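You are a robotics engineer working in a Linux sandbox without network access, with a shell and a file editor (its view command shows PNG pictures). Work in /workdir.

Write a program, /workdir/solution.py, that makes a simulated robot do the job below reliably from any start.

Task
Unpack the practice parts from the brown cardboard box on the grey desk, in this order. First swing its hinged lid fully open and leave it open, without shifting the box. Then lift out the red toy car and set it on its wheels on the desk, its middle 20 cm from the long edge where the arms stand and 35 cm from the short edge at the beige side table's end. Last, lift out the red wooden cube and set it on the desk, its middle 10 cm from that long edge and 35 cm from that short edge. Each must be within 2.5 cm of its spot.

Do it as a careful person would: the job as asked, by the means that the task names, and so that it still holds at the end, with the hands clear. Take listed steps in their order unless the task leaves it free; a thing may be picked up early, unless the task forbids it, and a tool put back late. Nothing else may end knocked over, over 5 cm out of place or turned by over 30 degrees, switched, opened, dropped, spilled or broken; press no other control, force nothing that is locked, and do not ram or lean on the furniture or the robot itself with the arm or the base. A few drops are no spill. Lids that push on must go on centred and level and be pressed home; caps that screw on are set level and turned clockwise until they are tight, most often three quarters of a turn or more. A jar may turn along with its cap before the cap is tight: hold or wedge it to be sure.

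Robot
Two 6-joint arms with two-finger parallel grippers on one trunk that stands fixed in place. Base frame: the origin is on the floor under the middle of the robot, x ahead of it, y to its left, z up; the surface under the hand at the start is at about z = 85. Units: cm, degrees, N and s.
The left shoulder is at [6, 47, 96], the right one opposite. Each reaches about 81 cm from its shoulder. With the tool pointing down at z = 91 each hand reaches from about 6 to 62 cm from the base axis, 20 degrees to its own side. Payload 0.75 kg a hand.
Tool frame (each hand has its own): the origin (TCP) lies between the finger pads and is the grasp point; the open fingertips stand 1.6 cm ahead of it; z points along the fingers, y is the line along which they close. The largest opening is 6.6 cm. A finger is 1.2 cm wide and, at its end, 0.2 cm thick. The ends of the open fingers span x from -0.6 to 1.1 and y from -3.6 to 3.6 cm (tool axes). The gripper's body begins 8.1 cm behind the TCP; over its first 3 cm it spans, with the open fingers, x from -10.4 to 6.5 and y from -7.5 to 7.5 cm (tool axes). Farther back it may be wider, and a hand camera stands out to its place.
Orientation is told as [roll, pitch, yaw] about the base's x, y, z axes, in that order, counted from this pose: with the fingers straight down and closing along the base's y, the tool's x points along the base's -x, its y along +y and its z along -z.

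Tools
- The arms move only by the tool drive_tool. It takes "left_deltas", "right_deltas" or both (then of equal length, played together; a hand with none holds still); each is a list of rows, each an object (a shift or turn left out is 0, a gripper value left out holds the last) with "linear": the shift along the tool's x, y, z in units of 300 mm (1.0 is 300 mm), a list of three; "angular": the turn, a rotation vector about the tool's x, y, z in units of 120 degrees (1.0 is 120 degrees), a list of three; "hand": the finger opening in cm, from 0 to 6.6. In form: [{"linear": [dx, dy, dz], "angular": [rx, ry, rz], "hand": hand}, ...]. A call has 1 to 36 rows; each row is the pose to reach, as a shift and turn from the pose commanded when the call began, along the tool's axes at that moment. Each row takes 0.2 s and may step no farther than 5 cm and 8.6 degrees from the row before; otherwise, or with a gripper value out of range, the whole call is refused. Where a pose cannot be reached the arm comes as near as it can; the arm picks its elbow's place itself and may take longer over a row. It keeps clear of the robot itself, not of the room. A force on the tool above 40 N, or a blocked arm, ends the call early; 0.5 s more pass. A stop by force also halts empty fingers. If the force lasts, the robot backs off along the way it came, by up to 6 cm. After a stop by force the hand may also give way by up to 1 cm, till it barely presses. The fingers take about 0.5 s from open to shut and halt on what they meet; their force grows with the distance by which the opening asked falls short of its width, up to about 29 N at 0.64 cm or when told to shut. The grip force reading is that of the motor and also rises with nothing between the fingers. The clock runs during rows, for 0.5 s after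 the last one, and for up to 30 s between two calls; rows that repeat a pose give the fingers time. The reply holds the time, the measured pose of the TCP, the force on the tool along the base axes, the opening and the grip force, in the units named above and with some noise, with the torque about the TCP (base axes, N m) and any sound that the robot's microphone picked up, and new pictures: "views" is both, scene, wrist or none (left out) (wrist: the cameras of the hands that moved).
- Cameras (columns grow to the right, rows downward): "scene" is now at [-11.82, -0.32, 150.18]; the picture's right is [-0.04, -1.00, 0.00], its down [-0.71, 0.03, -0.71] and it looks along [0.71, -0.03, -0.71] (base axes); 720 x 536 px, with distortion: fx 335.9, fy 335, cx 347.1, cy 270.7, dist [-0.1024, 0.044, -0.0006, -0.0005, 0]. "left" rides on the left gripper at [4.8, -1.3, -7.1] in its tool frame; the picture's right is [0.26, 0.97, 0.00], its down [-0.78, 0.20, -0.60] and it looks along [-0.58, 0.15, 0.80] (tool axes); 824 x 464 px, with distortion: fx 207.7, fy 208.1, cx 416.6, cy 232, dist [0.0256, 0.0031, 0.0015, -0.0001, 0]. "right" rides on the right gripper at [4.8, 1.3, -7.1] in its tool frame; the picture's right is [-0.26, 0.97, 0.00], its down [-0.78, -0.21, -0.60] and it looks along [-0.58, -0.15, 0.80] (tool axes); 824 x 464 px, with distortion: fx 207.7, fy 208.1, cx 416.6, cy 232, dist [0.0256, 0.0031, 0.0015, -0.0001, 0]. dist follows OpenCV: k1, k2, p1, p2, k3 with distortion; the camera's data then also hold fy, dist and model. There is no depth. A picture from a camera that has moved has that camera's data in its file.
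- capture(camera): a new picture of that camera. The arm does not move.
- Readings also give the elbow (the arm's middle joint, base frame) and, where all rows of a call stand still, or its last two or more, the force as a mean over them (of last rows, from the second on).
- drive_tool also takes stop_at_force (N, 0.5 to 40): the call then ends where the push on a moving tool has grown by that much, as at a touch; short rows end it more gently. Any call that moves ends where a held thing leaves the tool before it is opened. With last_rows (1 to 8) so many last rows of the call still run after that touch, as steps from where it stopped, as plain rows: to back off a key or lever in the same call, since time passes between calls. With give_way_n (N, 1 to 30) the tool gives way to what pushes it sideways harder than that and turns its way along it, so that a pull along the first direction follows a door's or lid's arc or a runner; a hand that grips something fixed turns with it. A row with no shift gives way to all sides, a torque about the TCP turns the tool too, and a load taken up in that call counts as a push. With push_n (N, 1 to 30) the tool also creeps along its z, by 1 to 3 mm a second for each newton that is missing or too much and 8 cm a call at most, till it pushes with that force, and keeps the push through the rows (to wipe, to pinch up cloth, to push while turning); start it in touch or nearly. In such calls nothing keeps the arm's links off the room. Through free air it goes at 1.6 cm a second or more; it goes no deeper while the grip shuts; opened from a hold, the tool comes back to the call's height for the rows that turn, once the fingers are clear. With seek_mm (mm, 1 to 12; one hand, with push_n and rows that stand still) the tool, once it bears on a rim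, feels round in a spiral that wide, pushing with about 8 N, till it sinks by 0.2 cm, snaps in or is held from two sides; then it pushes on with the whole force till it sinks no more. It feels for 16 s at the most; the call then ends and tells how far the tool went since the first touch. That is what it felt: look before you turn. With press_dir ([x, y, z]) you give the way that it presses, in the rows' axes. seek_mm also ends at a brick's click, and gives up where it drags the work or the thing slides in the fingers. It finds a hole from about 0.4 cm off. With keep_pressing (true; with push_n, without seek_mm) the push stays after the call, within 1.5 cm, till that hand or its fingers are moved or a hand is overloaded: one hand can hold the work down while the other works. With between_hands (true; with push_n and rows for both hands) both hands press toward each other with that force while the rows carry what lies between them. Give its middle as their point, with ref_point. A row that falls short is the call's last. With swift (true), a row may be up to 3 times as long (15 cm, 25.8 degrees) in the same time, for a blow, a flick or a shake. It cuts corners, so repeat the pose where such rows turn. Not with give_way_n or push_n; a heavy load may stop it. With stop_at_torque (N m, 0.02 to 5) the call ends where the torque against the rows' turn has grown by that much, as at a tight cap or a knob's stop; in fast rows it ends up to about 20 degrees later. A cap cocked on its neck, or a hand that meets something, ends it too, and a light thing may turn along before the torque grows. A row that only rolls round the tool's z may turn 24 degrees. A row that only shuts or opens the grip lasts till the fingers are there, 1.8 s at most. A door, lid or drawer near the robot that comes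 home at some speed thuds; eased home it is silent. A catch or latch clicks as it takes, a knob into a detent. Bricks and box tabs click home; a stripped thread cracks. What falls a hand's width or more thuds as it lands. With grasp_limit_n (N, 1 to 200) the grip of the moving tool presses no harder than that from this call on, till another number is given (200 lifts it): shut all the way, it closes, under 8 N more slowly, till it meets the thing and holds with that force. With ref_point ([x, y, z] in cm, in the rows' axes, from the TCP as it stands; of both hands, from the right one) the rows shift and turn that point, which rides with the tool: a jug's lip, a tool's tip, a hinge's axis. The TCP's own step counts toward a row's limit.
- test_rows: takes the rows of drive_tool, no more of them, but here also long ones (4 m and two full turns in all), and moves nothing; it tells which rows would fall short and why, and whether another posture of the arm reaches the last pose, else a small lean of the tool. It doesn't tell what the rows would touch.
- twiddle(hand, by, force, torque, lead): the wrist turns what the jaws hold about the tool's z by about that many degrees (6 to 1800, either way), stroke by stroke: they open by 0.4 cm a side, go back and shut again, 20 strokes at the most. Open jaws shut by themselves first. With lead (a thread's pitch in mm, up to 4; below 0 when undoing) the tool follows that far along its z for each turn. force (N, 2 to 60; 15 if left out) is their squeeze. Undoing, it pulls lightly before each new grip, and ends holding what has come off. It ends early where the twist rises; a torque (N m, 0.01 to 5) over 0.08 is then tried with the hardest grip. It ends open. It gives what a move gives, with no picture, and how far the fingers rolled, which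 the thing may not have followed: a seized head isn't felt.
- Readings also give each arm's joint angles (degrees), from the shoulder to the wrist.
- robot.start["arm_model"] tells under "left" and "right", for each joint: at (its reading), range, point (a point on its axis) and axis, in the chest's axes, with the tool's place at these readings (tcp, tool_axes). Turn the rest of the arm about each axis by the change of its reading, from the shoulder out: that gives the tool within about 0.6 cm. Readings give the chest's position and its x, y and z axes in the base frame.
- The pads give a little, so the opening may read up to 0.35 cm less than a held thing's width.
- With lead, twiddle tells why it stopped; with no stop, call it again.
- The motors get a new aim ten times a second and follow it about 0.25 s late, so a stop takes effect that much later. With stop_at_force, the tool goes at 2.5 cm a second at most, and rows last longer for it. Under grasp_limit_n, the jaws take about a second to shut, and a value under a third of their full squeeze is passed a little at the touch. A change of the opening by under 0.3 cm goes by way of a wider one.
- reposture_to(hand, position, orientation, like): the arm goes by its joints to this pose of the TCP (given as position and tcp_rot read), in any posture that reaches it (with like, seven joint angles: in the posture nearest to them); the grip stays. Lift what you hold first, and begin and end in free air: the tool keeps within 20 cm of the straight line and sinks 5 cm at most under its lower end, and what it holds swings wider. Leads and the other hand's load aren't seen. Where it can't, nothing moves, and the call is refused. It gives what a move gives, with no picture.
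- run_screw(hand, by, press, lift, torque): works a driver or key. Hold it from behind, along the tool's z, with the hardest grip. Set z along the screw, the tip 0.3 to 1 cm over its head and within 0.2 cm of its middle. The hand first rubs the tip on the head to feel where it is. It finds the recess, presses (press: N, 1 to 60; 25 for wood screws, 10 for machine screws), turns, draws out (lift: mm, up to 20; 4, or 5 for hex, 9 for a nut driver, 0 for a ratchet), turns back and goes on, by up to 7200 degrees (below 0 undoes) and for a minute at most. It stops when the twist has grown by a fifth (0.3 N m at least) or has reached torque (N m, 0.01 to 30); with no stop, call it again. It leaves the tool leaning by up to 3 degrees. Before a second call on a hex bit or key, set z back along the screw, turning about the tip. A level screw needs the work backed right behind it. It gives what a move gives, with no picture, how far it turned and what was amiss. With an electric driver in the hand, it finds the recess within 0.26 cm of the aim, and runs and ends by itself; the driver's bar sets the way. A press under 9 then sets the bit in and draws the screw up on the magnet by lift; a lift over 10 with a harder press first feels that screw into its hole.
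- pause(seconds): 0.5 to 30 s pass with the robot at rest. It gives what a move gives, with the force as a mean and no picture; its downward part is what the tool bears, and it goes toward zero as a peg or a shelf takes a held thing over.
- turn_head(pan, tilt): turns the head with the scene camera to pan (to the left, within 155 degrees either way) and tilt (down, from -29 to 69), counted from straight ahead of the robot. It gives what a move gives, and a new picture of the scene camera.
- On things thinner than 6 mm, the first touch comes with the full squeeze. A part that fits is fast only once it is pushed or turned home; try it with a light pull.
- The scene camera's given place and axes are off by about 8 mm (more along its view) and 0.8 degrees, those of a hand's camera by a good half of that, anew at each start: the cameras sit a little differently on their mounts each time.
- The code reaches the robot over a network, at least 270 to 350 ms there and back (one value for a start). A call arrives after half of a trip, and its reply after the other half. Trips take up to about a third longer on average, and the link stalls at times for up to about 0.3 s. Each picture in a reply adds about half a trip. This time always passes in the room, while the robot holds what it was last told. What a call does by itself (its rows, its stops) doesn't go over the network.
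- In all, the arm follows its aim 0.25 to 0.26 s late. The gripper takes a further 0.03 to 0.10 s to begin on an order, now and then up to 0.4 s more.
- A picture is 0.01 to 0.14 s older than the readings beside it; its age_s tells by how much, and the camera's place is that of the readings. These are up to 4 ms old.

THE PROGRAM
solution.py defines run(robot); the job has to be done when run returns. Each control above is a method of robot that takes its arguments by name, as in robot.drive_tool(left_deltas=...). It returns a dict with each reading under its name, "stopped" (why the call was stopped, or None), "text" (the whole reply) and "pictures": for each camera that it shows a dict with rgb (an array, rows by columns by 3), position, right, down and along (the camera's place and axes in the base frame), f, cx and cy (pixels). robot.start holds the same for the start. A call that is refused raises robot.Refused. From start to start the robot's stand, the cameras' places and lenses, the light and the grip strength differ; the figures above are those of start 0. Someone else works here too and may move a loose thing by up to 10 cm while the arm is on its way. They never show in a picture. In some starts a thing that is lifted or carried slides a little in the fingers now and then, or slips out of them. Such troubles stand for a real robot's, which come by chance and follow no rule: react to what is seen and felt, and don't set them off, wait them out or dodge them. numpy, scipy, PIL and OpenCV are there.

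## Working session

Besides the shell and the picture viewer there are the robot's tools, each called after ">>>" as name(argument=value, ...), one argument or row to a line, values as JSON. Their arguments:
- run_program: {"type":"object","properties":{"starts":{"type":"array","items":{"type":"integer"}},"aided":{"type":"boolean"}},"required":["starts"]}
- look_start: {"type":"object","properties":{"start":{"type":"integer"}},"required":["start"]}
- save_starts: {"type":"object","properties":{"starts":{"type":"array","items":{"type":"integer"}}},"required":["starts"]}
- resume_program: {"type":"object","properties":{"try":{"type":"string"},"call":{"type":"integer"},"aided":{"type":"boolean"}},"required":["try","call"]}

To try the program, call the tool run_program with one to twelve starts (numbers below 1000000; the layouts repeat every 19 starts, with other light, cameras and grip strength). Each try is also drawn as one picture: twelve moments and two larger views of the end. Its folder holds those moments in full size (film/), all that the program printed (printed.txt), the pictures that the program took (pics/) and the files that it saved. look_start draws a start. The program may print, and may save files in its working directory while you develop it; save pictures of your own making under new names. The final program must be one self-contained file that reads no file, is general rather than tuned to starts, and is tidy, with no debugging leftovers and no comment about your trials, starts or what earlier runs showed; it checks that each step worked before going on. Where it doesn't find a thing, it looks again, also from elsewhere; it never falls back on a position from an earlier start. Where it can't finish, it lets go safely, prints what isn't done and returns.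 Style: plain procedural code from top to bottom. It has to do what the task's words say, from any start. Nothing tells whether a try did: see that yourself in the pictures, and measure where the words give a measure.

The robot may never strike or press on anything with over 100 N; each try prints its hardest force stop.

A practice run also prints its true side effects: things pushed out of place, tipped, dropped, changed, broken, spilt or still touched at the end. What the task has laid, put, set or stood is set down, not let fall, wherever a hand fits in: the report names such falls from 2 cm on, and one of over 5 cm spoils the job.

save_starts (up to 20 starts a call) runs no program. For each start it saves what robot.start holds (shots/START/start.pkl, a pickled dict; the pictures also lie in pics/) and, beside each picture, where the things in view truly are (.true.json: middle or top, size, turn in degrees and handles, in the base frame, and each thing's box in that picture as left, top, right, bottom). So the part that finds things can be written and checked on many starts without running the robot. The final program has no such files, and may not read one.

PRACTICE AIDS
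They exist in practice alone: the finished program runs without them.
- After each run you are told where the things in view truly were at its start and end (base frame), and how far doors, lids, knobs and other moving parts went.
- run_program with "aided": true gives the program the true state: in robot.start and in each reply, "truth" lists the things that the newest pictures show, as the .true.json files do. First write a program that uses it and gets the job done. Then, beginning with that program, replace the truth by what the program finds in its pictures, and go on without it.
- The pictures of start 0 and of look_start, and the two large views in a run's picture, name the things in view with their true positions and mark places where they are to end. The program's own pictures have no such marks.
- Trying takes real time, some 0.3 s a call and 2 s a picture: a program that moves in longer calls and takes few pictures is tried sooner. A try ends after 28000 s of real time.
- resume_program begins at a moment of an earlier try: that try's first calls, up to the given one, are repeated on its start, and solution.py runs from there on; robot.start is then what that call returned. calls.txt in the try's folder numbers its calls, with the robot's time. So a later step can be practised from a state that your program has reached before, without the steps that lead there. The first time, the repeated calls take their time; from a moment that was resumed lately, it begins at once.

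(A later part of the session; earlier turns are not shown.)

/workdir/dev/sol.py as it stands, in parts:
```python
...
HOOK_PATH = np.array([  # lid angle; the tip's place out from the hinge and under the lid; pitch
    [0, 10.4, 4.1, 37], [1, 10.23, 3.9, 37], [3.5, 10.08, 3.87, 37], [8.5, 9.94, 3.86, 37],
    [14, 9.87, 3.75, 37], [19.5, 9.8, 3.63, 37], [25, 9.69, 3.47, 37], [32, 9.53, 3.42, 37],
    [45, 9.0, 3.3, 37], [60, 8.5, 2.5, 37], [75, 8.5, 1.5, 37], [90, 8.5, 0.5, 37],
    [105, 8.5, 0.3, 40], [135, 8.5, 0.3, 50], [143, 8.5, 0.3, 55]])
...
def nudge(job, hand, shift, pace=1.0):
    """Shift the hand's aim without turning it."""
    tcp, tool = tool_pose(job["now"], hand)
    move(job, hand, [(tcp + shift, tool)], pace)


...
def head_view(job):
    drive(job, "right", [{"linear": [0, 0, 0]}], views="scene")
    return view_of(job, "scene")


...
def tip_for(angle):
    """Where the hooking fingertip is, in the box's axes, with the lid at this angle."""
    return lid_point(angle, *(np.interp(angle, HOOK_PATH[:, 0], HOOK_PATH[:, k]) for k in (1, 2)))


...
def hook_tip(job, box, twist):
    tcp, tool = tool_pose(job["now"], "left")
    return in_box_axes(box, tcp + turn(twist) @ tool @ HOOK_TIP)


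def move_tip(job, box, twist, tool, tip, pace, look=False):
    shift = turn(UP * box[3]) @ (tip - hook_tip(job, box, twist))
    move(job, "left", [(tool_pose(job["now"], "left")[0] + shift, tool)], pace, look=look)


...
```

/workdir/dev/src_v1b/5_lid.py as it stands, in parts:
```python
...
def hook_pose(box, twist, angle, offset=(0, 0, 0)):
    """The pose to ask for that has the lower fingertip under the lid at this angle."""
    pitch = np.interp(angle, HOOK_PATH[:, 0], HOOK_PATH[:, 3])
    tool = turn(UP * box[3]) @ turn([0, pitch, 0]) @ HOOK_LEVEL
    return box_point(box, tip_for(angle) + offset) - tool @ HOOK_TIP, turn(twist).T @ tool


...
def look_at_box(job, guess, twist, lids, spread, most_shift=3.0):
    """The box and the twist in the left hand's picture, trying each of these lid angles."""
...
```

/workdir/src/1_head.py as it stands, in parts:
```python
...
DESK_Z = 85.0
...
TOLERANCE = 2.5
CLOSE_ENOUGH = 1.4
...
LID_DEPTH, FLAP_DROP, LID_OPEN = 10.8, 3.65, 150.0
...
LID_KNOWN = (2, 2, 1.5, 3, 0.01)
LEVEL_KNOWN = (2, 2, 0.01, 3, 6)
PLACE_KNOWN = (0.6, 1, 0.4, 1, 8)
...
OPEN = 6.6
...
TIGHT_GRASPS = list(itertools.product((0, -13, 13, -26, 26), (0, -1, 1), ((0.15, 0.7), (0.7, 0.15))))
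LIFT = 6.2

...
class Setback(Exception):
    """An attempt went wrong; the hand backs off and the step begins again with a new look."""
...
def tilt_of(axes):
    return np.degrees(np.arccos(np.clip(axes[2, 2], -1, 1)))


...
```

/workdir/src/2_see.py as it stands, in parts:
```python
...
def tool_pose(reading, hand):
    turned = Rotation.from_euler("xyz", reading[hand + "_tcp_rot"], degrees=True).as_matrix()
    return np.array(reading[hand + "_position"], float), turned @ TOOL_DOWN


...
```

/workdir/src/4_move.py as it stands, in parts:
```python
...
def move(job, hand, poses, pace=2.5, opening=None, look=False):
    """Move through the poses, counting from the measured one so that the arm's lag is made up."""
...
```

```bash
cd /workdir; cat src/3_things.py src/4_move.py
```

```text
def red_rays(view):
    """Unit rays, in the base's axes, through the red pixels, and the number of each one's patch."""
    red = cv2.erode(np.uint8(view["red"]), np.ones((2, 2)), anchor=(0, 0))
    labels = cv2.connectedComponents(cv2.dilate(red, np.ones((2, 2)), anchor=(1, 1)))[1]
    rays = to_rays(view, pixels_of(labels)) if labels.any() else np.zeros((0, 3))
    return rays @ view["axes"].T, labels[labels > 0]


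def colour_check(view, name, pose, blocks):
    """How many pixels a thing so posed would make red, how many of them are not, and how many
    of those that it would make dark are red."""
    middle, axes = pose
    corners = to_pixels(view, to_camera(view, middle + (SIGNS * HALF[name]) @ axes.T))
    corners = corners.clip(0, view["red"].shape[::-1])
    pixels = corners.min(0) + GRID * np.ptp(corners, axis=0)
    rays = to_rays(view, pixels) @ view["axes"].T
    red, dark = (hit_depth(view["place"], rays, [(middle + axes @ at, axes, np.array(half))
                                                 for at, half in parts[name]])
                 for parts in (RED, DARK))
    shown = np.minimum(red, dark) < hit_depth(view["place"], rays, blocks)
    paint, area = sample(view["paint"], pixels), np.prod(np.ptp(corners, axis=0)) / len(GRID)
    return {"due": area * np.sum(shown & (red < dark)),
            "lack": area * np.sum(1 - paint[shown & (red < dark)]),
            "clash": area * np.sum(paint[shown & (dark < red)])}


def fit_thing(view, reds, labels, name, guess, height_spread, blocks, margins):
    """Fit a thing near a guessed pose to the red outline, minding what the blocks hide.

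    Each round takes the red patches that lie within a margin, in cm, of the last outline.
    Returns the pose, the outline's misfit in cm, which red rays it covers and its colour check;
    None if nothing red is there.
    """
    place, shape, x = view["place"], frame_points(RED[name], 0.5), np.zeros(5)
    if name == "car" and unit(place - guess[0]) @ guess[1][:, 2] < 0.2:
        shape = shape[shape[:, 2] < 1]  # the roof is red only from above
    spread = [5, 5, height_spread, 60, 12 if abs(guess[1][2, 0]) > 0.2 else 0.01]

    def pose(y):
        axes = turn(UP * y[3]) @ guess[1] @ turn([0, y[4], 0])
        return guess[0] + y[:3] + UP * (rest_height(name, axes) - rest_height(name, guess[1])), axes

    def points(y):
        middle, axes = pose(y)
        return middle + shape @ axes.T

    for margin in margins:
        sight = guess[0] + x[:3] - place
        side = unit(np.cross(sight, view["axes"][:, 1]))
        frame = np.column_stack([side, np.cross(unit(sight), side), unit(sight)])
        pixel = np.linalg.norm(sight) / view["lens"][0, 0]

        def extents(rays):
            local = rays @ frame
            return np.linalg.norm(sight) * local[:, :2] / local[:, 2:].clip(0.05) @ WAYS.T

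        model, red = extents(points(x) - place), extents(reds)
        beyond = np.max(red - model.max(0), axis=1)
        whole, near, inside = (np.bincount(labels, beyond < limit) for limit in (np.inf, margin, 0))
        covered = (beyond < margin) & ((near > 0.8 * whole) | (inside > 0.2 * inside.sum()))[labels]
        hidden = rays_hit(place, points(x) - place, blocks, 1.0)
        hidden |= ~in_picture(view, to_pixels(view, to_camera(view, points(x))))
        if covered.sum() < 20 or hidden.all():
            return None
        seen = red[covered].max(0) + RED_BLEED * pixel
        weights = np.where(hidden[model.argmax(0)], 0.5, 1.0)

        def misses(y):
            return weights * (extents(points(y)[~hidden] - place).max(0) - seen)

        def errors(y):
            miss = misses(y) / 0.3
            return np.r_[miss / (1 + miss ** 2) ** 0.25, y / spread]

        x = least_squares(errors, x, x_scale=[1, 1, 1, 10, 10], max_nfev=12).x
    return {"pose": pose(x), "misfit": np.sqrt(np.mean(misses(x) ** 2)), "pixel": pixel,
            "covered": np.all(red < extents(points(x) - place).max(0) + 0.4, axis=1),
            **colour_check(view, name, pose(x), blocks)}


def is_good(fit):
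    """Whether a fit's outline and colours agree with the picture, as far as its sharpness tells."""
    return bool(fit) and max(fit["misfit"], fit["lack"] / max(fit["due"], 1)) < 0.35 + fit["pixel"]


def worth(fits):
    """How well these fits together explain the red in a picture; a toppled thing counts less."""
    found = [fit for fit in fits if fit]
    if len(found) == 2 and np.linalg.norm(found[0]["pose"][0] - found[1]["pose"][0]) < 3:
        return -np.inf
    faults = [fit["lack"] + 2 * fit["clash"]
              + (fit["misfit"] / 2 + 0.03 * (tilt_of(fit["pose"][1]) > 5)) * fit["covered"].sum()
              for fit in found]
    return np.any([fit["covered"] for fit in found], axis=0).sum() - sum(faults)


def find_things(view, box):
    """The poses of the car and the cube that together best explain the red on the desk."""
    reds, labels = red_rays(view)
    ground = view["place"] + reds * ((box[2] + 2 - view["place"][2]) / reds[:, 2:].clip(max=-0.01))
    within = np.all(np.abs(in_box_axes(box, ground)[:, :2] - [-3, -15]) < [22, 45], axis=1)
    reds, labels, ground = reds[within], labels[within], ground[within]
    blocks = box_blocks(box)[1:] + view["fingers"]

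    def fits_near(name, middle, turns, schedules):
        guesses = [(np.r_[middle[:2], floor_under(box, middle) + rest_height(name, axes)], axes)
                   for axes in turns]
        fits = [fit_thing(view, reds, labels, name, guess, 0.05, blocks, margins)
                for guess in guesses for margins in schedules]
        return [fit for fit in fits if fit]

    cars, cubes, unused = [], [], np.ones(len(reds), bool)
    for _ in range(8):
        if unused.sum() < 12:
            break
        some = ground[unused][::1 + unused.sum() // 300]
        seed = some[np.argmax((np.linalg.norm(some[:, None] - some, axis=2) < 2).sum(1))]
        near = np.linalg.norm(ground - seed, axis=1) < 4.0
        unused &= ~near
        turns = [turn(UP * yaw) for yaw in range(0, 360, 45)]
        cubes += fits_near("cube", ground[near].mean(0), turns[:2], (WIDE, NARROW))
        upright = fits_near("car", ground[near].mean(0), turns, (WIDE, NARROW))
        if upright:
            middle, axes = max(upright, key=lambda fit: worth([fit]))["pose"]
            spine = middle + np.outer(np.linspace(-1, 1, 9), axes[:, 0]) * HALF["car"][0]
            lies = TOPPLED + PROPPED * int(distance_to(spine, blocks[:4]) < 1.5)
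            turns = [axes @ turn(UP * yaw) @ turn(lie) for yaw in (0, 180) for lie in lies]
            cars += upright + fits_near("car", middle, turns, [WIDE])
    choices = [[None, *filter(is_good, fits)] for fits in (cars, cubes)]
    best = max(itertools.product(*choices), key=worth)
    return {name: fit["pose"] for name, fit in zip(("car", "cube"), best) if fit}


# ---------------------------------------------------------------- moving the arms

def arm_at(job, hand, tcp, pointing):
    """The span from shoulder to wrist, the wrist's bend, and the axis that it bends about."""
    to_wrist = tcp - HAND_LENGTH * pointing - job["shoulder"][hand]
    span = np.linalg.norm(to_wrist)
    droop = np.arccos(min(span / ARM_LENGTH, 1.0))
    under = unit(np.cross(np.cross(UP, to_wrist), to_wrist))
    forearm = np.cos(droop) * to_wrist / span + np.sin(droop) * under
    return span, np.degrees(np.arccos(forearm @ pointing)), unit(np.cross(forearm, pointing))


def roll_at(job, hand, tcp, tool):
    axis = arm_at(job, hand, tcp, tool[:, 2])[2]
    return np.degrees(np.arctan2(-axis @ tool[:, 0], axis @ tool[:, 1]))


def tool_with_roll(job, hand, tcp, pointing, roll):
    closing = turn(-pointing * roll) @ arm_at(job, hand, tcp, pointing)[2]
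    return np.column_stack([np.cross(closing, pointing), closing, pointing])


def strain(job, hand, tcp, tool):
    """0 for an easy pose, growing toward the arm's limits, infinite beyond them."""
    span, bend, _ = arm_at(job, hand, tcp, tool[:, 2])
    roll = abs(roll_at(job, hand, tcp, tool))
    if not (20 < span < MOST_SPAN and 20 < bend < 115 and roll < MOST_ROLL):
        return np.inf
    return (max(0.0, span - 54) / 3.5) ** 2 + max(0.0, roll - 135) / 30 + max(0.0, 35 - bend) / 15


def within_reach(job, hand, tcp, tool):
    """The pose, drawn toward the shoulder if the arm would have to stretch for it."""
    to_wrist = tcp - HAND_LENGTH * tool[:, 2] - job["shoulder"][hand]
    return tcp - unit(to_wrist) * max(0.0, np.linalg.norm(to_wrist) - MOST_SPAN + 2), tool


def path_between(job, hand, start, end, pace):
    """Poses, a row apart, along a straight line on which the wrist keeps within its roll."""
    rolls = [roll_at(job, hand, *pose) for pose in (start, end)]
    poses, effort = [start], [0.0]
    for s in np.linspace(0, 1, 121)[1:]:
        tcp = (1 - s) * start[0] + s * end[0]
        pointing = unit((1 - s) * start[1][:, 2] + s * end[1][:, 2])
        tool = tool_with_roll(job, hand, tcp, pointing, (1 - s) * rolls[0] + s * rolls[1])
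        swing = np.linalg.norm(turn_vector(poses[-1][1].T @ tool))
        effort.append(effort[-1] + max(np.linalg.norm(tcp - poses[-1][0]) / pace, swing / 6))
        poses.append((tcp, tool))
    marks = np.linspace(0, effort[-1], int(effort[-1]) + 2)[1:-1]
    return [poses[k] for k in np.searchsorted(effort, marks)] + [end]


def drive(job, hand, rows, **options):
    job["now"] = job["robot"].drive_tool(**{hand + "_deltas": rows}, **options)
    if job["now"]["stopped"]:
        raise Setback(f"the {hand} arm was stopped: {job['now']['stopped']}")


def move(job, hand, poses, pace=2.5, opening=None, look=False):
    """Move through the poses, counting from the measured one so that the arm's lag is made up."""
    path = [tool_pose(job["now"], hand)]
    for pose in poses:
        path += path_between(job, hand, path[-1], pose, pace)
    if look:
        path.append(path[-1])
    for first in range(1, len(path), 26):
        tcp, tool = path[first - 1]
        rows = [{"linear": ((at - tcp) @ tool / 30).tolist(),
                 "angular": (turn_vector(tool.T @ axes) / 120).tolist()}
                for at, axes in path[first:first + 26]]
        if opening is not None:
            rows[0]["hand"] = float(opening)
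        drive(job, hand, rows, **({"views": "wrist"} if look and first + 26 >= len(path) else {}))
        if np.linalg.norm(tool_pose(job["now"], hand)[0] - path[:first + 26][-1][0]) > 5:
            raise Setback(f"the {hand} arm fell short of its aim")


def nudge(job, hand, shift, pace=1.0):
    """Shift the hand's aim without turning it."""
    tcp, tool = tool_pose(job["now"], hand)
    move(job, hand, [(tcp + shift, tool)], pace)


def set_fingers(job, hand, opening):
    drive(job, hand, [{"linear": [0, 0, 0], "hand": float(opening)}] * 3)
    return job["now"][hand + "_gripper_width"]


def park(job, hand):
    """Draw the hand back along its fingers, up, and out of the head's view of the work."""
    tcp, tool = tool_pose(job["now"], hand)
    poses = []
    if tcp[2] < DESK_Z + 18:
        back = tcp + 7 * unit(UP - tool[:, 2]) if tool[2, 2] < -0.7 else tcp - 6 * tool[:, 2]
        high = back + UP * max(0.0, DESK_Z + 17 - back[2]) - 3 * tool[:, 2]
        poses = [(back, tool), within_reach(job, hand, high, tool)]
    if poses or np.linalg.norm(tcp - PARK[hand]) > 3:
        rest = tool_with_roll(job, hand, PARK[hand], -UP, 0)
        move(job, hand, poses + [(PARK[hand], rest)], pace=3.0)


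# ---------------------------------------------------------------- looking

def view_of(job, camera):
    return make_view(job["now"], camera, job["mount"].get(camera), job["tint"][camera])


def head_view(job):
    drive(job, "right", [{"linear": [0, 0, 0]}], views="scene")
    return view_of(job, "scene")


def hand_look(job, hand, guess, twist, spread):
    """The hand's view, set right by the box in it; that box, the twist and the matched share.

    The twist is the turn by which the hand truly differs from its reading.
    """
    view = view_of(job, hand)
    box, twist, share = max((fit_box(view, guess, spread, twist, 3, reaches)
                             for reaches in ((40, 20, 10), (14, 8))), key=lambda fit: fit[2])
    if share > 0.5:
        view["place"] = view["pivot"] + turn(twist) @ (view["place"] - view["pivot"])
        view["axes"] = turn(twist) @ view["axes"]
        view["fingers"] = [(view["pivot"] + turn(twist) @ (middle - view["pivot"]),
                            turn(twist) @ axes, half) for middle, axes, half in view["fingers"]]
    return view, box, twist, share


def calibrate(job):
    """Each camera's colour cast, and each hand camera's mount."""
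    job["tint"] = {camera: find_tint(make_view(job["now"], camera))
                   for camera in ("scene",) + HANDS}
    fits = {hand: find_mount(make_view(job["now"], hand)) for hand in HANDS}
    for hand, side in zip(HANDS, (1, -1)):
        for x, y in ((34, 42), (36, 22)):
            if fits[hand][1] < 0.85:
                move(job, hand, [(np.array([x, side * y, DESK_Z + 16]), TOOL_DOWN)],
                     opening=OPEN, look=True)
                fits[hand] = max(fits[hand], find_mount(make_view(job["now"], hand)),
                                 key=lambda fit: fit[1])
    job["mount"] = {hand: fit[0] for hand, fit in fits.items()}


def find_box_and_spots(job):
    """Turn the head till it sees the shut box and the desk's corner, and leave it there."""
    for number, (pan, tilt) in enumerate(HEAD_POSES * 2):
        if number == len(HEAD_POSES):
            for hand in HANDS:
                park(job, hand)
        job["now"] = job["robot"].turn_head(pan=pan, tilt=tilt)
        view = view_of(job, "scene")
        job["box"] = spot_box(view)
        job["spots"] = None if job["box"] is None else find_spots(view, job["box"])
        if job["spots"]:
            return
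    raise GiveUp("the box and the desk's corner were not found")


def track_box(job, view):
    """Find the box anew in the head's picture, shut, open or half open."""
    box, spread = job["box"], [3, 3, 0.01, 5, 8]
    if box[4] > 90:
        fit = fit_box(view, np.r_[box[:4], LID_OPEN], spread[:4] + [0.01], reaches=(8, 5))
        if fit[2] > 0.7:
            job["box"] = fit[0]
            return
    shut = spot_box(view, box[2])
    if shut is not None:
        job["box"] = shut
        return
    brown = np.float32(view["brown"]) - 0.5

    def overlap(pose):
        mask = np.zeros(brown.shape, np.uint8)
        for middle, axes, half in box_blocks(pose):
            corners = to_pixels(view, to_camera(view, middle + (SIGNS * half) @ axes.T))
            cv2.fillConvexPoly(mask, cv2.convexHull(np.int32(corners.round())), 1)
        return cv2.sumElems(brown * mask)[0]

    shifts, fits = np.arange(-12, 13, 2), []
    for lid in (0, 45, 90, LID_OPEN):
        guess = max((np.r_[box[:4] + [x, y, 0, 0], lid] for x in shifts for y in shifts),
                    key=overlap)
        fits.append(fit_box(view, guess, spread, reaches=(14, 8, 5)))
    box, _, share = max(fits, key=lambda fit: fit[2])
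    if share < 0.45:
        raise Setback("the box is not to be made out")
    job["box"] = box
```

```bash
cd /workdir; cat src/5_lid.py src/6_plan.py
```

```text
# ---------------------------------------------------------------- the lid

def tip_for(angle):
    """Where the hooking fingertip is, in the box's axes, with the lid at this angle."""
    return lid_point(angle, *(np.interp(angle, HOOK_PATH[:, 0], HOOK_PATH[:, k]) for k in (1, 2)))


def hook_pose(box, twist, angle, offset=(0, 0, 0)):
    """The pose to ask for that has the lower fingertip under the lid at this angle."""
    pitch = np.interp(angle, HOOK_PATH[:, 0], HOOK_PATH[:, 3])
    tool = turn(UP * box[3]) @ turn([0, pitch, 0]) @ HOOK_LEVEL
    return box_point(box, tip_for(angle) + offset) - tool @ HOOK_TIP, turn(twist).T @ tool


def hook_tip(job, box, twist):
    tcp, tool = tool_pose(job["now"], "left")
    return in_box_axes(box, tcp + turn(twist) @ tool @ HOOK_TIP)


def move_tip(job, box, twist, tool, tip, pace, look=False):
    shift = turn(UP * box[3]) @ (tip - hook_tip(job, box, twist))
    move(job, "left", [(tool_pose(job["now"], "left")[0] + shift, tool)], pace, look=look)


def look_at_box(job, guess, twist, lids, spread, most_shift=3.0):
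    """The box and the twist in the left hand's picture, trying each of these lid angles."""
    looks = [hand_look(job, "left", np.r_[guess[:4], lid], twist, spread) for lid in lids]
    _, box, twist, share = max(looks, key=lambda look: look[3])
    if share < 0.55 or np.linalg.norm(box[:2] - guess[:2]) > most_shift:
        raise Setback("the box is not where it was")
    return box, twist


def hook_the_flap(job):
    """Glide the lower fingertip in under the flap, up to the front wall, watching the gap."""
    ajar = job["box"][4] > 4
    box, twist = np.r_[job["box"][:2], DESK_Z, job["box"][3], job["box"][4] * ajar], np.zeros(3)
    spread = LEVEL_KNOWN if ajar else LID_KNOWN
    for offset, most_shift in (([-5.5, 0, 11.6], 6.0), ([-3.8, 0, 5.6], 3.0)):
        move(job, "left", [hook_pose(box, twist, max(0, box[4] - 7), offset)], opening=OPEN,
             look=True)
        box, twist = look_at_box(job, box, twist, box[4:], spread, most_shift)
    angle = max(0, box[4] - 7)
    tool, entry = hook_pose(box, twist, angle)[1], tip_for(angle)
    for gap, height in ((2.4, 2.0), (1.2, 0.8), (0.45, 0.25), (0.05, 0), (0.05, 0), (0.05, 0)):
        tip = hook_tip(job, box, twist)
        if tip[0] > entry[0] - 0.25 and tip[2] < entry[2] + 0.25:
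            break
        aim = [entry[0] - gap, 0 if gap > 2 else tip[1], entry[2] + height]
        move_tip(job, box, twist, tool, aim, max(0.3, gap / 2), look=True)
        box, twist = look_at_box(job, box, twist, box[4:], spread)
    return box, twist, angle


def raise_the_flap(job, box, twist, start, deeper):
    """Lift the hooked flap in small steps till the fingertip is well over the wall."""
    offset = np.array([deeper, hook_tip(job, box, twist)[1], 0])
    tool = tool_pose(job["now"], "left")[1]
    angles = [angle for angle in HOOK_PATH[:, 0] if start < angle <= FLAP_CLEAR]
    for angle in angles:
        move_tip(job, box, twist, tool, tip_for(angle) + offset, 0.5, look=angle == FLAP_CLEAR)
    if angles:
        box, twist = look_at_box(job, box, twist, (FLAP_CLEAR, 16, 0), PLACE_KNOWN)
        if box[4] < FLAP_CLEAR - 6:
            raise Setback("the flap slipped off the finger")
    return box, twist


def swing_the_lid(job, box, twist):
    """Push the lid over along its arc, and ease it to its stop."""
    for stage in (48, 130):
        if box[4] < stage:
            angles = np.arange(stage, box[4] + 3, -8)[::-1]
            move(job, "left", [hook_pose(box, twist, angle) for angle in angles], 1.0, look=True)
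            box, twist = look_at_box(job, box, twist, (stage, stage - 15), PLACE_KNOWN)
            if box[4] < stage - (7 if stage < 90 else 15):
                raise Setback("the lid does not follow the finger")
    aim = LID_OPEN + 3
    for _ in range(3):
        move(job, "left", [hook_pose(box, twist, angle) for angle in (136, aim - 6)], 0.8)
        move(job, "left", [hook_pose(box, twist, aim)], 0.4)
        move(job, "left", [hook_pose(box, twist, 136, [-0.8, 0, 1.2])], 1.0, look=True)
        box, twist = look_at_box(job, box, twist, (LID_OPEN - 2,), PLACE_KNOWN)
        if box[4] > LID_OPEN - 4:
            return
        aim += min(LID_OPEN - 1 - box[4], 4)
    raise Setback("the lid does not go fully open")


def open_lid(job):
    lifts = 0
    for _ in range(ATTEMPTS):
        try:
            box, twist, angle = hook_the_flap(job)
            deeper, lifts = min(0.15 * lifts, 0.45) * (angle == 0), lifts + 1
            box, twist = raise_the_flap(job, box, twist, angle, deeper)
            swing_the_lid(job, box, twist)
            job["box"][4] = LID_OPEN
            park(job, "left")
            return
        except Setback as setback:
            print("Lid:", setback)
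            park(job, "left")
            track_box(job, head_view(job))
    raise GiveUp("the lid could not be opened")


# ---------------------------------------------------------------- planning a pick and a place

@functools.cache
def hand_points(opening):
    """Points on the fingers and points on the hand's body, in tool axes."""
    fingers = [middle + SIGNS * half for middle, _, half in finger_blocks(opening)]
    return np.vstack(fingers), frame_points(HAND_BODY, 1.2)


def way_out(tool):
    """The way in to a thing and out again: half as steep as the fingers lean, a cm up a unit."""
    way = UP - tool[:, 2]
    return way / way[2]


def straddle(name, pose, tool, shift, gaps, depth):
    """The TCP and the opening that have the fingers on either side of a thing, with these gaps."""
    middle, axes = pose
    corners = np.vstack([at + SIGNS * np.array(half) for at, half in RED[name]]) @ axes.T @ tool
    low, high = corners[:, 1].min() - gaps[0], corners[:, 1].max() + gaps[1]
    along = unit(np.cross(tool[:, 1], UP))
    down = np.cross(tool[:, 1], along)
    tcp = middle + shift * along + tool @ ([0, (low + high) / 2, 0] - PAD)
    tips = tcp + (FINGERTIPS + SIGNS[:, 1:2] * [0, (high - low) / 2, 0]) @ tool.T
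    return tcp + down * (middle[2] - depth - tips[:, 2].min()) / down[2], round(high - low, 2)


def grasps_of(job, name, pose, hands, obstacles, kinds, doubt):
    """The grasps of these kinds that are within reach and have room, the best first.

    The obstacles are the blocks for the fingers and those for the hand's body.
    """
    axes, found = pose[1], []
    ways = [k for k in range(3) if abs(axes[2, k]) < 0.6 and 2 * HALF[name][k] < OPEN - 1.5]
    for k, side, lean, (roll, shift, gaps), (depth, cost) in itertools.product(
            ways, (-1, 1), range(-40, 41, 5), kinds, GRIP_DEPTHS[name]):
        along = unit(np.cross(side * axes[:, k], UP))
        closing = turn(along * roll) @ (side * axes[:, k])
        pointing = turn(closing * lean) @ np.cross(closing, along)
        tool = np.column_stack([np.cross(closing, pointing), closing, pointing])
        tcp, opening = straddle(name, pose, tool, shift, gaps, depth)
        strains = {hand: max(strain(job, hand, tcp + up * UP, tool) for up in (0, LIFT))
                   for hand in hands}
        if opening > OPEN or min(strains.values()) == np.inf:
            continue
        way = tcp + np.outer((0, 2, 4), way_out(tool))
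        room = doubt + min(distance_to(np.vstack(way[:, None] + points @ tool.T), blocks)
                           for points, blocks in zip(hand_points(opening), obstacles))
        if room < (-0.5 if kinds is TIGHT_GRASPS else 0.1):
            continue
        cost += 2.5 * max(0, 1.2 - min(room, *gaps)) + 0.7 * max(0, 1.5 - room)
        cost += 6 * max(0, 0.4 - room) + 0.6 * (lean / 40) ** 2 + abs(roll) / 20 + abs(shift) / 3
        for hand in hands:
            swing = np.linalg.norm(turn_vector(tool_pose(job["now"], hand)[1].T @ tool))
            found.append({"cost": cost + strains[hand] + (0.001 if doubt else 0.008) * swing,
                          "hand": hand, "opening": opening, "width": 2 * HALF[name][k],
                          "grasp": (tcp, tool)})
    return sorted(found, key=lambda grasp: grasp["cost"])


def places_for(job, name, pose, grasp, spot, limit):
    """The ways, under this cost, to set a gripped thing upright on its spot or else toward that.

    Each is a cost, the hand's pose and the thing's pose. Short of the spot, the thing is left
    where the other hand can take it on; with a tilt, it tips over when it is let go.
    """
    hand, (tcp, tool), tilt = grasp["hand"], grasp["grasp"], tilt_of(pose[1])
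    toward_arm = unit((job["shoulder"][hand] - spot) * [1, 1, 0])
    about = unit(np.cross(pose[1][:, 2], UP)) if tilt < 150 else pose[1][:, 0]
    body, found = tcp - pose[0] + hand_points(OPEN)[1] @ tool.T, []
    for (rest, tilt_cost), short in itertools.product(SET_TILTS, (0, 4, 8, 12)):
        righting = turn(about * max(0.0, tilt - rest))
        height = rest_height(name, righting @ pose[1])
        least = grasp["cost"] + tilt_cost + (4 + short / 4 if short else 0)
        useless = tilt < 10 and (rest or short and short + 4 > np.linalg.norm((pose[0] - spot)[:2]))
        if useless or least >= limit or height + min(body @ righting[2]) < 0.6:
            continue
        for yaw in range(-180, 180, 15):
            middle, turned = spot + short * toward_arm + height * UP, turn(UP * yaw) @ righting
            at, axes = middle + turned @ (tcp - pose[0]), turned @ tool
            cost = least + max(strain(job, hand, at + up * way_out(axes), axes) for up in (0, LIFT))
            cost += abs(yaw) / 300 + 0.8 * abs((turned @ pose[1])[0, 0]) * (name == "car")
            found.append((cost, (at, axes), (middle, turned @ pose[1])))
    return sorted(found, key=lambda place: place[0])


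def best_place(job, name, pose, grasp, spot, blocks, limit):
    """The best plan, under this cost, that goes on from this grasp and keeps clear of the blocks."""
    best, (tcp, tool) = None, grasp["grasp"]
    for cost, place, (middle, axes) in places_for(job, name, pose, grasp, spot, limit):
        if cost >= limit:
            break
        release = min(grasp["width"] + (3.0 if abs(place[1][2, 1]) < 0.1 else 1.2), OPEN)
        shape = np.vstack(hand_points(release))
        room = distance_to(np.vstack([place[0] + shape @ place[1].T,
                                      middle + (SIGNS * HALF[name]) @ axes.T]), blocks)
        cost += max(0, 2.5 - room)
        if room < 0.8 or cost >= limit:
            continue
        path = path_between(job, grasp["hand"], (tcp + LIFT * UP, tool),
                            (place[0] + LIFT * way_out(place[1]), place[1]), 5)
        if distance_to(np.vstack([at + shape @ turned.T for at, turned in path]), blocks) > 0.8:
            best, limit = dict(grasp, cost=cost, place=place, release=release), cost
    return best


def plan_move(job, name, things, box, spot, hands, doubt):
    """The best grasp of a thing together with the hand's pose for setting it down.

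    The doubt, in cm, is the benefit given to a pose that is only roughly known.
    """
    others = [(*pose, HALF[other]) for other, pose in things.items() if other != name]
    others += box_blocks(box)[5:]
    pose, blocks, best = things[name], others + [solid_box(box)], {"cost": 100.0}
    obstacles = others + thick_walls(box) if is_in_box(box, pose[0]) else blocks, blocks
    for kinds in (OPEN_GRASPS, TIGHT_GRASPS):
        for grasp in grasps_of(job, name, pose, hands, obstacles, kinds, doubt):
            if grasp["cost"] < best["cost"]:
                best = best_place(job, name, pose, grasp, spot, blocks, best["cost"]) or best
        if best["cost"] < 7:
            break
    if "place" not in best:
        raise Setback(f"no way was found to take hold of the {name}")
    return best
```

```bash
cd /workdir; cat src/7_carry.py src/8_run.py; cat dev/build.sh dev/scen.sh; cat dev/lg.sh dev/ll.sh
```

```text
# ---------------------------------------------------------------- picking and placing

def carried_over(pose, old_box, new_box):
    """A pose as it stands to one box, put to the other."""
    return (box_point(new_box, in_box_axes(old_box, pose[0])),
            turn(UP * (new_box[3] - old_box[3])) @ pose[1])


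def look_from_hand(job, hand, box, twist):
    """The hand's view with the box and the twist as it shows them, if it shows the box."""
    view, seen, seen_twist, share = hand_look(job, hand, box, twist, LID_KNOWN)
    return (view, seen, seen_twist) if share > 0.5 else (view, box, np.zeros(3))


def survey(job, wanted):
    """The things' poses as the head sees them; the hands look for the wanted one if need be."""
    view = head_view(job)
    track_box(job, view)
    things = find_things(view, job["box"])
    for hand, *offset in LOOKOUTS:
        if wanted in things or job["box"][4] < 90:
            break
        box = np.r_[job["box"][:2], DESK_Z, job["box"][3:]]
        tcp = box_point(box, offset)
        move(job, hand, [(tcp, tool_with_roll(job, hand, tcp, -UP, 0))], opening=OPEN, look=True)
        view, box, _ = look_from_hand(job, hand, box, np.zeros(3))
        for name, pose in find_things(view, box).items():
            things.setdefault(name, carried_over(pose, box, job["box"]))
        park(job, hand)
    return things


def look_at_thing(job, hand, name, things, box, twist):
    """The thing's pose, the box and the twist, from the hand's new picture."""
    view, box, twist = look_from_hand(job, hand, box, twist)
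    (middle, axes), spread = things[name], 1.5
    if is_in_box(box, middle):
        middle, spread = np.r_[middle[:2], box[2] + BOX_FLOOR + rest_height(name, axes)], 0.15
    reds, labels = red_rays(view)
    others = [(*pose, HALF[other] + 0.5) for other, pose in things.items() if other != name]
    own = rays_hit(view["place"], reds, [(middle, axes, HALF[name])])
    own |= ~rays_hit(view["place"], reds, others)
    fit = fit_thing(view, reds[own], labels[own], name, (middle, axes), spread,
                    box_blocks(box)[1:] + view["fingers"] + others, (1.2,) + NARROW)
    if not is_good(fit):
        raise Setback(f"the {name} is not where it was")
    return fit["pose"], box, twist


def size_up(job, name, seen):
    """Bring a hand over the thing, and plan the move from that hand's own picture."""
    box, twist = np.r_[job["box"][:2], DESK_Z, job["box"][3:]], np.zeros(3)
    things = {other: carried_over(pose, job["box"], box) for other, pose in seen.items()}
    spot = np.r_[job["spots"][name][:2], DESK_Z]
    plan = plan_move(job, name, things, box, spot, HANDS, doubt=0.6)
    hand = job["busy"] = plan["hand"]
    for _ in range(3):
        tcp, tool = plan["grasp"]
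        move(job, hand, [(tcp + 10 * way_out(tool), tool)], opening=OPEN, look=True)
        view, box, twist = look_from_hand(job, hand, box, twist)
        things = {other: carried_over(pose, job["box"], box) for other, pose in seen.items()}
        near = {other: pose for other, pose in find_things(view, box).items()
                if np.linalg.norm((pose[0] - things[name][0])[:2]) < (4 if other == name else 15)}
        if name not in near:
            raise Setback(f"the {name} is not where it was")
        things.update(near)
        things[name], box, twist = look_at_thing(job, hand, name, things, box, twist)
        middle, axes = things[name]
        desk = middle[2] - rest_height(name, axes) - BOX_FLOOR * is_in_box(box, middle)
        spot = np.r_[(job["spots"][name] + middle - seen[name][0])[:2], desk]
        plan = plan_move(job, name, things, box, spot, [hand], doubt=0.0)
        if np.linalg.norm(turn_vector(tool.T @ plan["grasp"][1])) < 25:
            break
    return plan, things, box, twist


def pick_up(job, name, plan, things, box, twist):
    """Go down round the thing, looking again on the way, and grip it."""
    hand, (tcp, tool) = plan["hand"], plan["grasp"]
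    asked = turn(twist).T @ tool
    for up, pace in ((6.5, 2.0), (4.5, 1.0), (2.0, 0.8)):
        move(job, hand, [(tcp + up * way_out(tool), asked)], pace, plan["opening"], look=True)
        pose, box, twist = look_at_thing(job, hand, name, things, box, twist)
        shift, turned = pose[0] - things[name][0], pose[1] @ things[name][1].T
        if np.linalg.norm(shift) > 2.0 or np.linalg.norm(turn_vector(turned)) > 15:
            raise Setback(f"the {name} has moved")
        tcp, things[name] = tcp + shift, pose
        if up > 6:
            tool = turned @ tool
            asked = turn(twist).T @ tool
    move(job, hand, [(tcp + 0.7 * way_out(tool), asked)], 0.6)
    move(job, hand, [(tcp, asked)], 0.4)
    if abs(set_fingers(job, hand, 0) - plan["width"] + 0.15) > 0.6:
        set_fingers(job, hand, plan["opening"])
        raise Setback(f"the fingers did not close squarely on the {name}")
    job["held"] = plan["width"]
    return tool_pose(job["now"], hand)[0] - tcp, twist


def is_holding(job, hand):
    return job["held"] is not None and job["now"][hand + "_gripper_width"] > job["held"] - 1.2


def lower_to_touch(job, hand, most):
    """Sink in short steps till the hand falls behind its aim and bears on something."""
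    step, behind, forces = 0.35, 0.0, [job["now"][hand + "_ft_force"][2]]
    for _ in range(int(most / step)):
        before = job["now"][hand + "_position"][2]
        nudge(job, hand, -step * UP)
        behind = max(0.0, behind + step - before + job["now"][hand + "_position"][2] - 0.04)
        forces.append(job["now"][hand + "_ft_force"][2])
        if behind > 0.8 or (behind > 0.3 and forces[-1] > np.median(forces[:3]) + 5):
            nudge(job, hand, behind * UP)
            return True
    return False


def carry_and_set(job, name, plan, off, twist):
    """Lift the gripped thing over the wall, take it to its place and set it down by touch."""
    hand, (goal, tool) = plan["hand"], plan["place"]
    start, gripped = tool_pose(job["now"], hand)
    goal, tool = goal + off, tool @ plan["grasp"][1].T @ turn(twist).T @ plan["grasp"][1]
    lift = LIFT if np.linalg.norm(goal - start) > 5 else 3.5
    legs = [((start + lift * UP, gripped), 1.0)] * 2
    legs += [((goal + lift * way_out(tool), tool), 2.0), ((goal + 3.0 * UP, tool), 1.0),
             ((goal + 1.7 * UP, tool), 0.5)]
    for pose, pace in legs:
        move(job, hand, [pose], pace)
        if not is_holding(job, hand):
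            raise Setback(f"the {name} slipped out of the fingers")
    if not lower_to_touch(job, hand, 5.0) or not is_holding(job, hand):
        raise Setback(f"the {name} did not come to rest in the fingers")
    set_fingers(job, hand, plan["release"])
    job["held"] = None


def back_off(job):
    """Set down whatever the busy hand still holds, and park it."""
    hand = job["busy"]
    for _ in range(3):
        try:
            if is_holding(job, hand):
                opening = job["held"] + 1.2
                try:
                    lower_to_touch(job, hand, 14.0)
                finally:
                    job["held"] = None
                    set_fingers(job, hand, opening)
            job["held"] = None
            park(job, hand)
            return
        except Setback as setback:
            print("Backing off:", setback)


# ---------------------------------------------------------------- the job

def is_placed(job, name, things):
    """Whether the thing was set down by hand and is now seen on its spot."""
    if name not in things or name not in job["set"]:
        return False
    miss = np.linalg.norm((things[name][0] - job["spots"][name])[:2])
    return miss < (CLOSE_ENOUGH if job["moves"][name] < 3 else TOLERANCE - 0.5)


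def unpack(job):
    """Open the lid and bring the things to their spots, till a last look finds all in order."""
    for _ in range(3 * ATTEMPTS):
        try:
            things = survey(job, (job["left to do"] or [None])[0])
            job["left to do"] = ["lid"] * int(job["box"][4] < LID_OPEN - 25) + [
                name for name in SPOTS if not is_placed(job, name, things)]
            if not job["left to do"]:
                return
            name = job["left to do"][0]
            if name == "lid":
                job["busy"] = "left"
                open_lid(job)
                job["left to do"].pop(0)
            elif name in things:
                plan, things, box, twist = size_up(job, name, things)
                job["set"].discard(name)
                carry_and_set(job, name, plan, *pick_up(job, name, plan, things, box, twist))
                job["set"].add(name)
                job["moves"][name] += 1
        except Setback as setback:
            print("Once more:", setback)
        back_off(job)
    raise GiveUp("too many attempts failed")


def run(robot):
    chest, axes = np.array(robot.start["chest position"]), np.array(robot.start["chest axes"])
    job = {"robot": robot, "now": robot.start, "busy": "left", "held": None, "set": set(),
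           "moves": dict.fromkeys(SPOTS, 0), "left to do": ["lid", *SPOTS],
           "shoulder": {hand: chest + robot.start["arm_model"][hand]["point"][1] @ axes
                        for hand in HANDS}}
    try:
        calibrate(job)
        find_box_and_spots(job)
        park(job, "right")
        open_lid(job)
        job["left to do"].pop(0)
        unpack(job)
        print("Done: the lid is open, and the car and the cube are on their spots.")
    except (GiveUp, Setback, robot.Refused) as trouble:
        back_off(job)
        print(f"Not done: {', '.join(job['left to do'])} ({trouble}).")
#!/bin/bash
cd /workdir; cat src/[1-9]_*.py > solution.py; cp solution.py dev/sol.py
if [ "$1" != final ]; then cat dev/debug.py >> solution.py; fi
#!/bin/bash
cd /workdir; bash dev/build.sh; cat dev/truthpose.py dev/$1 >> solution.py
#!/bin/bash
# compact view of a try's log: lg.sh RUN [width] [t = keep the things' truth]
k='s/ (car|cube)\[[-0-9.,]*\]\/[^ ]*//g'; [ -n "$3" ] && k='s/ L1[45][0-9.]*//'
sed -E 's/^drive //; s/^hand_look *//; s/array//g; s/np.float64//g; s/  */ /g; s/\[ /[/g; s/, /,/g; s/ w6\.6[0-9]*//; s/\] \[[-0-9.,]*\] F/] F/; s/ t[0-9.]+ / /; s/\.0\b//g' /workdir/runs/$1/out.txt | sed -E "$k" | awk '/^box/{printf " %s",$0; next}{printf "\n%s",$0}' | sed -E 's/tw\[[^]]*\] //g; s/ \]/]/g' | cut -c1-${2:-190}; echo
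#!/bin/bash
# lid log: ll.sh RUN from to
/workdir/dev/lg.sh $1 400 | sed -E 's/ F\[[^]]*\]//; s/ w6\.5[0-9]//; s/ l n[0-9]+//; s/\/-90//' | sed -n "$2,$3p" | cut -c1-${4:-175}
```

```bash
cd /workdir; cat dev/debug.py; cat dev/scenA.py; cat dev/truthpose.py; ls runs | tail -30
```

```text
# ---- development only
import pickle as _pk, time as _tm, traceback as _tb
np.set_printoptions(precision=2, suppress=True, linewidth=200)
_log = []; _out = []
def _say(*a):
    _out.append(' '.join(str(x) for x in a))
def _tr(r):
    o = []
    for t in r.get('truth') or []:
        n = t['name']
        if n == 'cardboard mailer box': o.append(f"B{t['centre'][:2]}/{t['yaw']}")
        if n == 'mailer box lid': o.append(f"L{t['now']}")
        if n in ('toy car', 'wooden cube'): o.append(f"{n[-4:]}{t['centre']}/{t['yaw']}/{t['tilt']}")
    return ' '.join(o)
def _wrap(name, show):
    f = globals().get(name)
    if f is None: return
    def g(*a, **k):
        r = f(*a, **k)
        try: _say(name, show(r, *a, **k))
        except Exception as e: _say(name, 'ERR', e)
        return r
    globals()[name] = g
def _drv(r, job, hand, rows, **k):
    n = job['now']; _log.append({k2: v for k2, v in n.items() if k2 != 'text'})
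    return f"#{len(_log)-1} t{n['t']} {hand[0]} n{len(rows)} {n[hand+'_position']} {n[hand+'_tcp_rot']} F{n[hand+'_ft_force']} w{n[hand+'_gripper_width']} {_tr(n)}"
_wrap('drive', _drv)
_wrap('hand_look', lambda r, job, hand, *a, **k: f"   box{r[1]} tw{r[2]} sh{r[3]:.2f}" + (f" tip{hook_tip(job, r[1], r[2]) + [5.2, 0, 0]}" if hand == 'left' else ''))
_wrap('find_box_and_spots', lambda r, job: f"{job['box']} {job['spots']}")
_wrap('track_box', lambda r, job, v: f"{job['box']}")
_wrap('find_things', lambda r, v, b, *a: ' '.join(f"{n}{p[0]} inbox{in_box_axes(b, p[0])} yaw{heading(p[1][:, 0]):.0f} up{p[1][2, 2]:.1f}" for n, p in r.items()))
_wrap('plan_move', lambda r, *a, **k: r and {k2: (np.round(v, 2) if not isinstance(v, (str, tuple)) else (v if isinstance(v, str) else (v[0].round(1), v[1][:, 2].round(2), v[1][:, 1].round(2)))) for k2, v in r.items()})
_run = run
def run(robot):
    t0 = _tm.process_time(); jobs = []
    cal = calibrate
    def spy(job):
        jobs.append(job); return cal(job)
    globals()['calibrate'] = spy
    try:
        _run(robot)
    except Exception:
        print(_tb.format_exc()[-700:])
    finally:
        globals()['calibrate'] = cal
        _say('cpu', _tm.process_time() - t0)
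        open('out.txt', 'w').write('\n'.join(_out) + '\n')
        _pk.dump({'log': _log, 'job': {k: v for k, v in jobs[0].items() if k not in ('robot', 'now')}}, open('log.pkl', 'wb'))
        _log.clear(); _out.clear()

# ---- scenario: topple the car, right it by the truth
_J = {}
_ft = find_things
def _tp(box, name):
    r = _J['job']['now']; p = _true_pose(r, name); tb = _true_box(r)
    if tb is not None: _J['tb'] = tb
    if p is not None: _J[name] = p
    if name not in _J: return None
    p = carried_over(_J[name], _J['tb'], box)
    return (p[0], p[1] @ _J.get('fake', np.eye(3))) if name == 'car' else p
def find_things(view, box):
    r = {n: _tp(box, n) for n in HALF}; r = {n: p for n, p in r.items() if p}
    _say('TRUE', {n: (p[0], round(tilt_of(p[1]))) for n, p in r.items()})
    return r
def look_at_thing(job, hand, name, things, box, twist):
    view, box, twist = look_from_hand(job, hand, box, twist)
    return _tp(box, name), box, twist
def _one(job):
    things = survey(job, 'car')
    plan, things, box, twist = size_up(job, 'car', things)
    return plan, pick_up(job, 'car', plan, things, box, twist)
def _spill(job, roll, up):
    plan, (off, twist) = _one(job); hand = plan['hand']; tcp, tool = tool_pose(job['now'], hand)
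    ax = _J['car'][1]; about = ax[:, 0] if tilt_of(ax) < 10 else -unit(np.cross(ax[:, 2], UP))
    at = np.r_[job['spots']['car'][:2] - [4, 4], 85 + up]
    opts = [turn(UP * y) @ turn(about * roll) @ tool for y in range(0, 360, 20)]
    t2 = min(opts, key=lambda t: strain(job, hand, at, t) + strain(job, hand, at + 6 * UP, t) + abs(roll_at(job, hand, at, t)) / 100 + t[0, 2] * -1)
    move(job, hand, [(tcp + 8 * UP, tool)], 1.0); move(job, hand, [(at + 8 * UP, t2), (at + 2 * UP, t2)], 2.0)
    lower_to_touch(job, hand, 8); set_fingers(job, hand, 4.6); job['held'] = None; back_off(job)
def unpack(job):
    _J['job'] = job
    _spill(job, 72, 3)
    _spill(job, 50, 2)
    for _ in range(4):
        try:
            plan, a = _one(job); done = tilt_of(_J['car'][1]) < 10
            carry_and_set(job, 'car', plan, *a)
        except Setback as e: print(e); done = False
        back_off(job)
        if done: break
    survey(job, 'car')

# ---- development: poses from the truth
def _true_box(r):
    t = [t for t in r.get('truth') or [] if t['name'] == 'cardboard mailer box']
    return np.r_[t[0]['centre'][:2], 85, t[0]['yaw'] + 90, 150.] if t else None
def _true_pose(r, name):
    T = r.get('truth') or []
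    t = [t for t in T if t['name'] == {'car': 'toy car', 'cube': 'wooden cube'}[name]]
    if not t: return None
    t = t[0]; c = np.array(t['centre'], float)
    if name == 'cube' or t['tilt'] < 3: return (c - 0.2 * UP * (name == 'car'), turn(UP * t['yaw']))
    W = [w for w in T if w['name'] == 'toy car wheel']
    if not W: return None
    y = unit(np.array(W[0]['axis'], float))
    best = None
    for a in np.arange(0, 360, 1.0):
        z = turn(y * a) @ unit(np.cross(y, [0.3, 0.5, 0.81])); x = np.cross(y, z); R = np.column_stack([x, y, z])
        loc = np.array([(np.array(w['pivot']) - c) @ R for w in W])
        e = np.abs(np.abs(loc[:, 0]) - 2.65).sum() + np.abs(loc[:, 2] + 0.88).sum() + abs(tilt_of(R) - t['tilt']) / 10
        if best is None or e < best[0]: best = (e, R)
    R = best[1]
    if abs(wrap(heading(R[:, 0]) - t['yaw'])) > 90: R = R @ np.diag([-1., -1, 1])
    return (c - 0.2 * R[:, 2], R)
016_start20
016_start21
016_start22
016_start23
016_start24
016_start25
016_start26
016_start27
016_start28
016_start29
017_start20
017_start21
017_start22
017_start23
017_start24
017_start29
018_start30
018_start31
018_start32
018_start33
018_start34
018_start35
018_start36
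018_start37
018_start38
018_start39
018_start40
018_start41
019_start20
019_start22
```

```bash
cd /workdir; python3 - <<'E'
import re
def sub(f,a,b):
    s=open(f).read(); assert s.count(a)==1,(f,a,s.count(a)); open(f,'w').write(s.replace(a,b))
sub('src/1_head.py','LIFT = 6.2','LIFT = 7.0')
sub('src/1_head.py','LEVEL_KNOWN = (2, 2, 0.01, 3, 6)','LEVEL_KNOWN = (2, 2, 0.3, 3, 6)')
sub('src/4_move.py','''    job["now"] = job["robot"].drive_tool(**{hand + "_deltas": rows}, **options)
''','''    try:
        job["now"] = job["robot"].drive_tool(**{hand + "_deltas": rows}, **options)
    except job["robot"].Refused as refusal:
        raise Setback(f"a move of the {hand} arm was refused: {refusal}") from None
''')
sub('src/5_lid.py','''    """Glide the lower fingertip in under the flap, up to the front wall, watching the gap."""
    ajar = job["box"][4] > 4
    box, twist = np.r_[job["box"][:2], DESK_Z, job["box"][3], job["box"][4] * ajar], np.zeros(3)
    spread = LEVEL_KNOWN if ajar else LID_KNOWN
    for offset, most_shift in (([-5.5, 0, 11.6], 6.0), ([-3.8, 0, 5.6], 3.0)):
        move(job, "left", [hook_pose(box, twist, max(0, box[4] - 7), offset)], opening=OPEN,
             look=True)
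        box, twist = look_at_box(job, box, twist, box[4:], spread, most_shift)
    angle = max(0, box[4] - 7)
''','''    """Glide the lower fingertip in under the flap, up to the front wall, watching the gap.

    The lid is shut at first. Once it has been hooked it may stand at any angle, but by then the
    desk's level is known as this hand measures it.
    """
    box, twist = np.r_[job["box"][:2], job["level"] or DESK_Z, job["box"][3], 0], np.zeros(3)
    spread, lids = (LEVEL_KNOWN, range(0, 151, 15)) if job["level"] else (LID_KNOWN, [0])
    for offset, most_shift in (([-5.5, 0, 11.6], 6.0), ([-3.8, 0, 5.6], 3.0)):
        pose = hook_pose(box, twist, max(0, box[4] - 7), offset)
        move(job, "left", [pose], opening=OPEN, look=True)
        box, twist = look_at_box(job, box, twist, lids, spread, most_shift)
        lids = box[4:]
    angle = max(0, box[4] - 7)
''')
sub('src/5_lid.py','''        box, twist = look_at_box(job, box, twist, box[4:], spread)
    return box, twist, angle
''','''        box, twist = look_at_box(job, box, twist, box[4:], spread)
    job["level"] = job["level"] or box[2]
    return box, twist, angle
''')
sub('src/5_lid.py','''    for _ in range(3):
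        move(job, "left", [hook_pose(box, twist, angle) for angle in (136, aim - 6)], 0.8)''','''    for leeway in (4, 6, 9):
        move(job, "left", [hook_pose(box, twist, angle) for angle in (136, aim - 6)], 0.8)''')
sub('src/5_lid.py','if box[4] > LID_OPEN - 4:','if box[4] > LID_OPEN - leeway:')
sub('src/8_run.py','''    """Whether the thing was set down by hand and is now seen on its spot."""
    if name not in things or name not in job["set"]:
        return False
    miss = np.linalg.norm((things[name][0] - job["spots"][name])[:2])
    return miss < (CLOSE_ENOUGH if job["moves"][name] < 3 else TOLERANCE - 0.5)
''','''    """Whether the thing was set down upright by hand and is now seen so on its spot."""
    if name not in things or name not in job["set"]:
        return False
    middle, axes = things[name]
    miss = np.linalg.norm((middle - job["spots"][name])[:2])
    return tilt_of(axes) < 30 and miss < (CLOSE_ENOUGH if job["moves"][name] < 3 else TOLERANCE - 0.5)
''')
sub('src/8_run.py','''                job["set"].add(name)
                job["moves"][name] += 1
''','''                if tilt_of(things[name][1]) < 60:
                    job["set"].add(name)
                    job["moves"][name] += 1
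''')
sub('src/8_run.py','''"held": None, "set": set(),
           "moves"''','''"held": None, "level": None,
           "set": set(), "moves"''')
E
bash dev/build.sh; python3 -c "import solution"; grep -n "level" src/8_run.py
```

```text
41:    job = {"robot": robot, "now": robot.start, "busy": "left", "held": None, "level": None,
```

```bash
cd /workdir; python3 - <<'E'
def sub(f,a,b):
    s=open(f).read(); assert s.count(a)==1,(f,a,s.count(a)); open(f,'w').write(s.replace(a,b))
sub('src/8_run.py','''    return tilt_of(axes) < 30 and miss < (CLOSE_ENOUGH if job["moves"][name] < 3 else TOLERANCE - 0.5)
''','''    if job["moves"][name] < 3:
        return miss < CLOSE_ENOUGH and tilt_of(axes) < 30
    return miss < TOLERANCE - 0.5
''')
E
cat > dev/scenL.py <<'E'

# ---- scenario: the lid is left ajar at several angles
_stops = []
_rf, _sw, _ol = raise_the_flap, swing_the_lid, open_lid
def raise_the_flap(job, box, twist, start, deeper):
    if _stops and _stops[0] < 32:
        stop = _stops.pop(0)
        offset = np.array([0, hook_tip(job, box, twist)[1], 0]); tool = tool_pose(job["now"], "left")[1]
        for angle in [a for a in HOOK_PATH[:, 0] if start < a <= stop]:
            move_tip(job, box, twist, tool, tip_for(angle) + offset, 0.5)
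        nudge(job, 'left', np.array([-3., 0, 0]))
        raise Setback(f'forced {stop}')
    return _rf(job, box, twist, start, deeper)
def swing_the_lid(job, box, twist):
    if _stops:
        stop = _stops.pop(0)
        angles = np.arange(stop, box[4] + 3, -8)[::-1]
        move(job, "left", [hook_pose(box, twist, angle) for angle in angles], 1.0)
        raise Setback(f'forced {stop}')
    return _sw(job, box, twist)
def open_lid(job):
    k = int(job['now']['left_position'][0] * 100) % 2
    _stops[:] = [[3.5, 14, 25, 56, 110], [8.5, 19.5, 40, 80, 132]][k]
    _ol(job)
def unpack(job):
    head_view(job)
E
bash dev/scen.sh scenL.py
```

```text
(no output)
```

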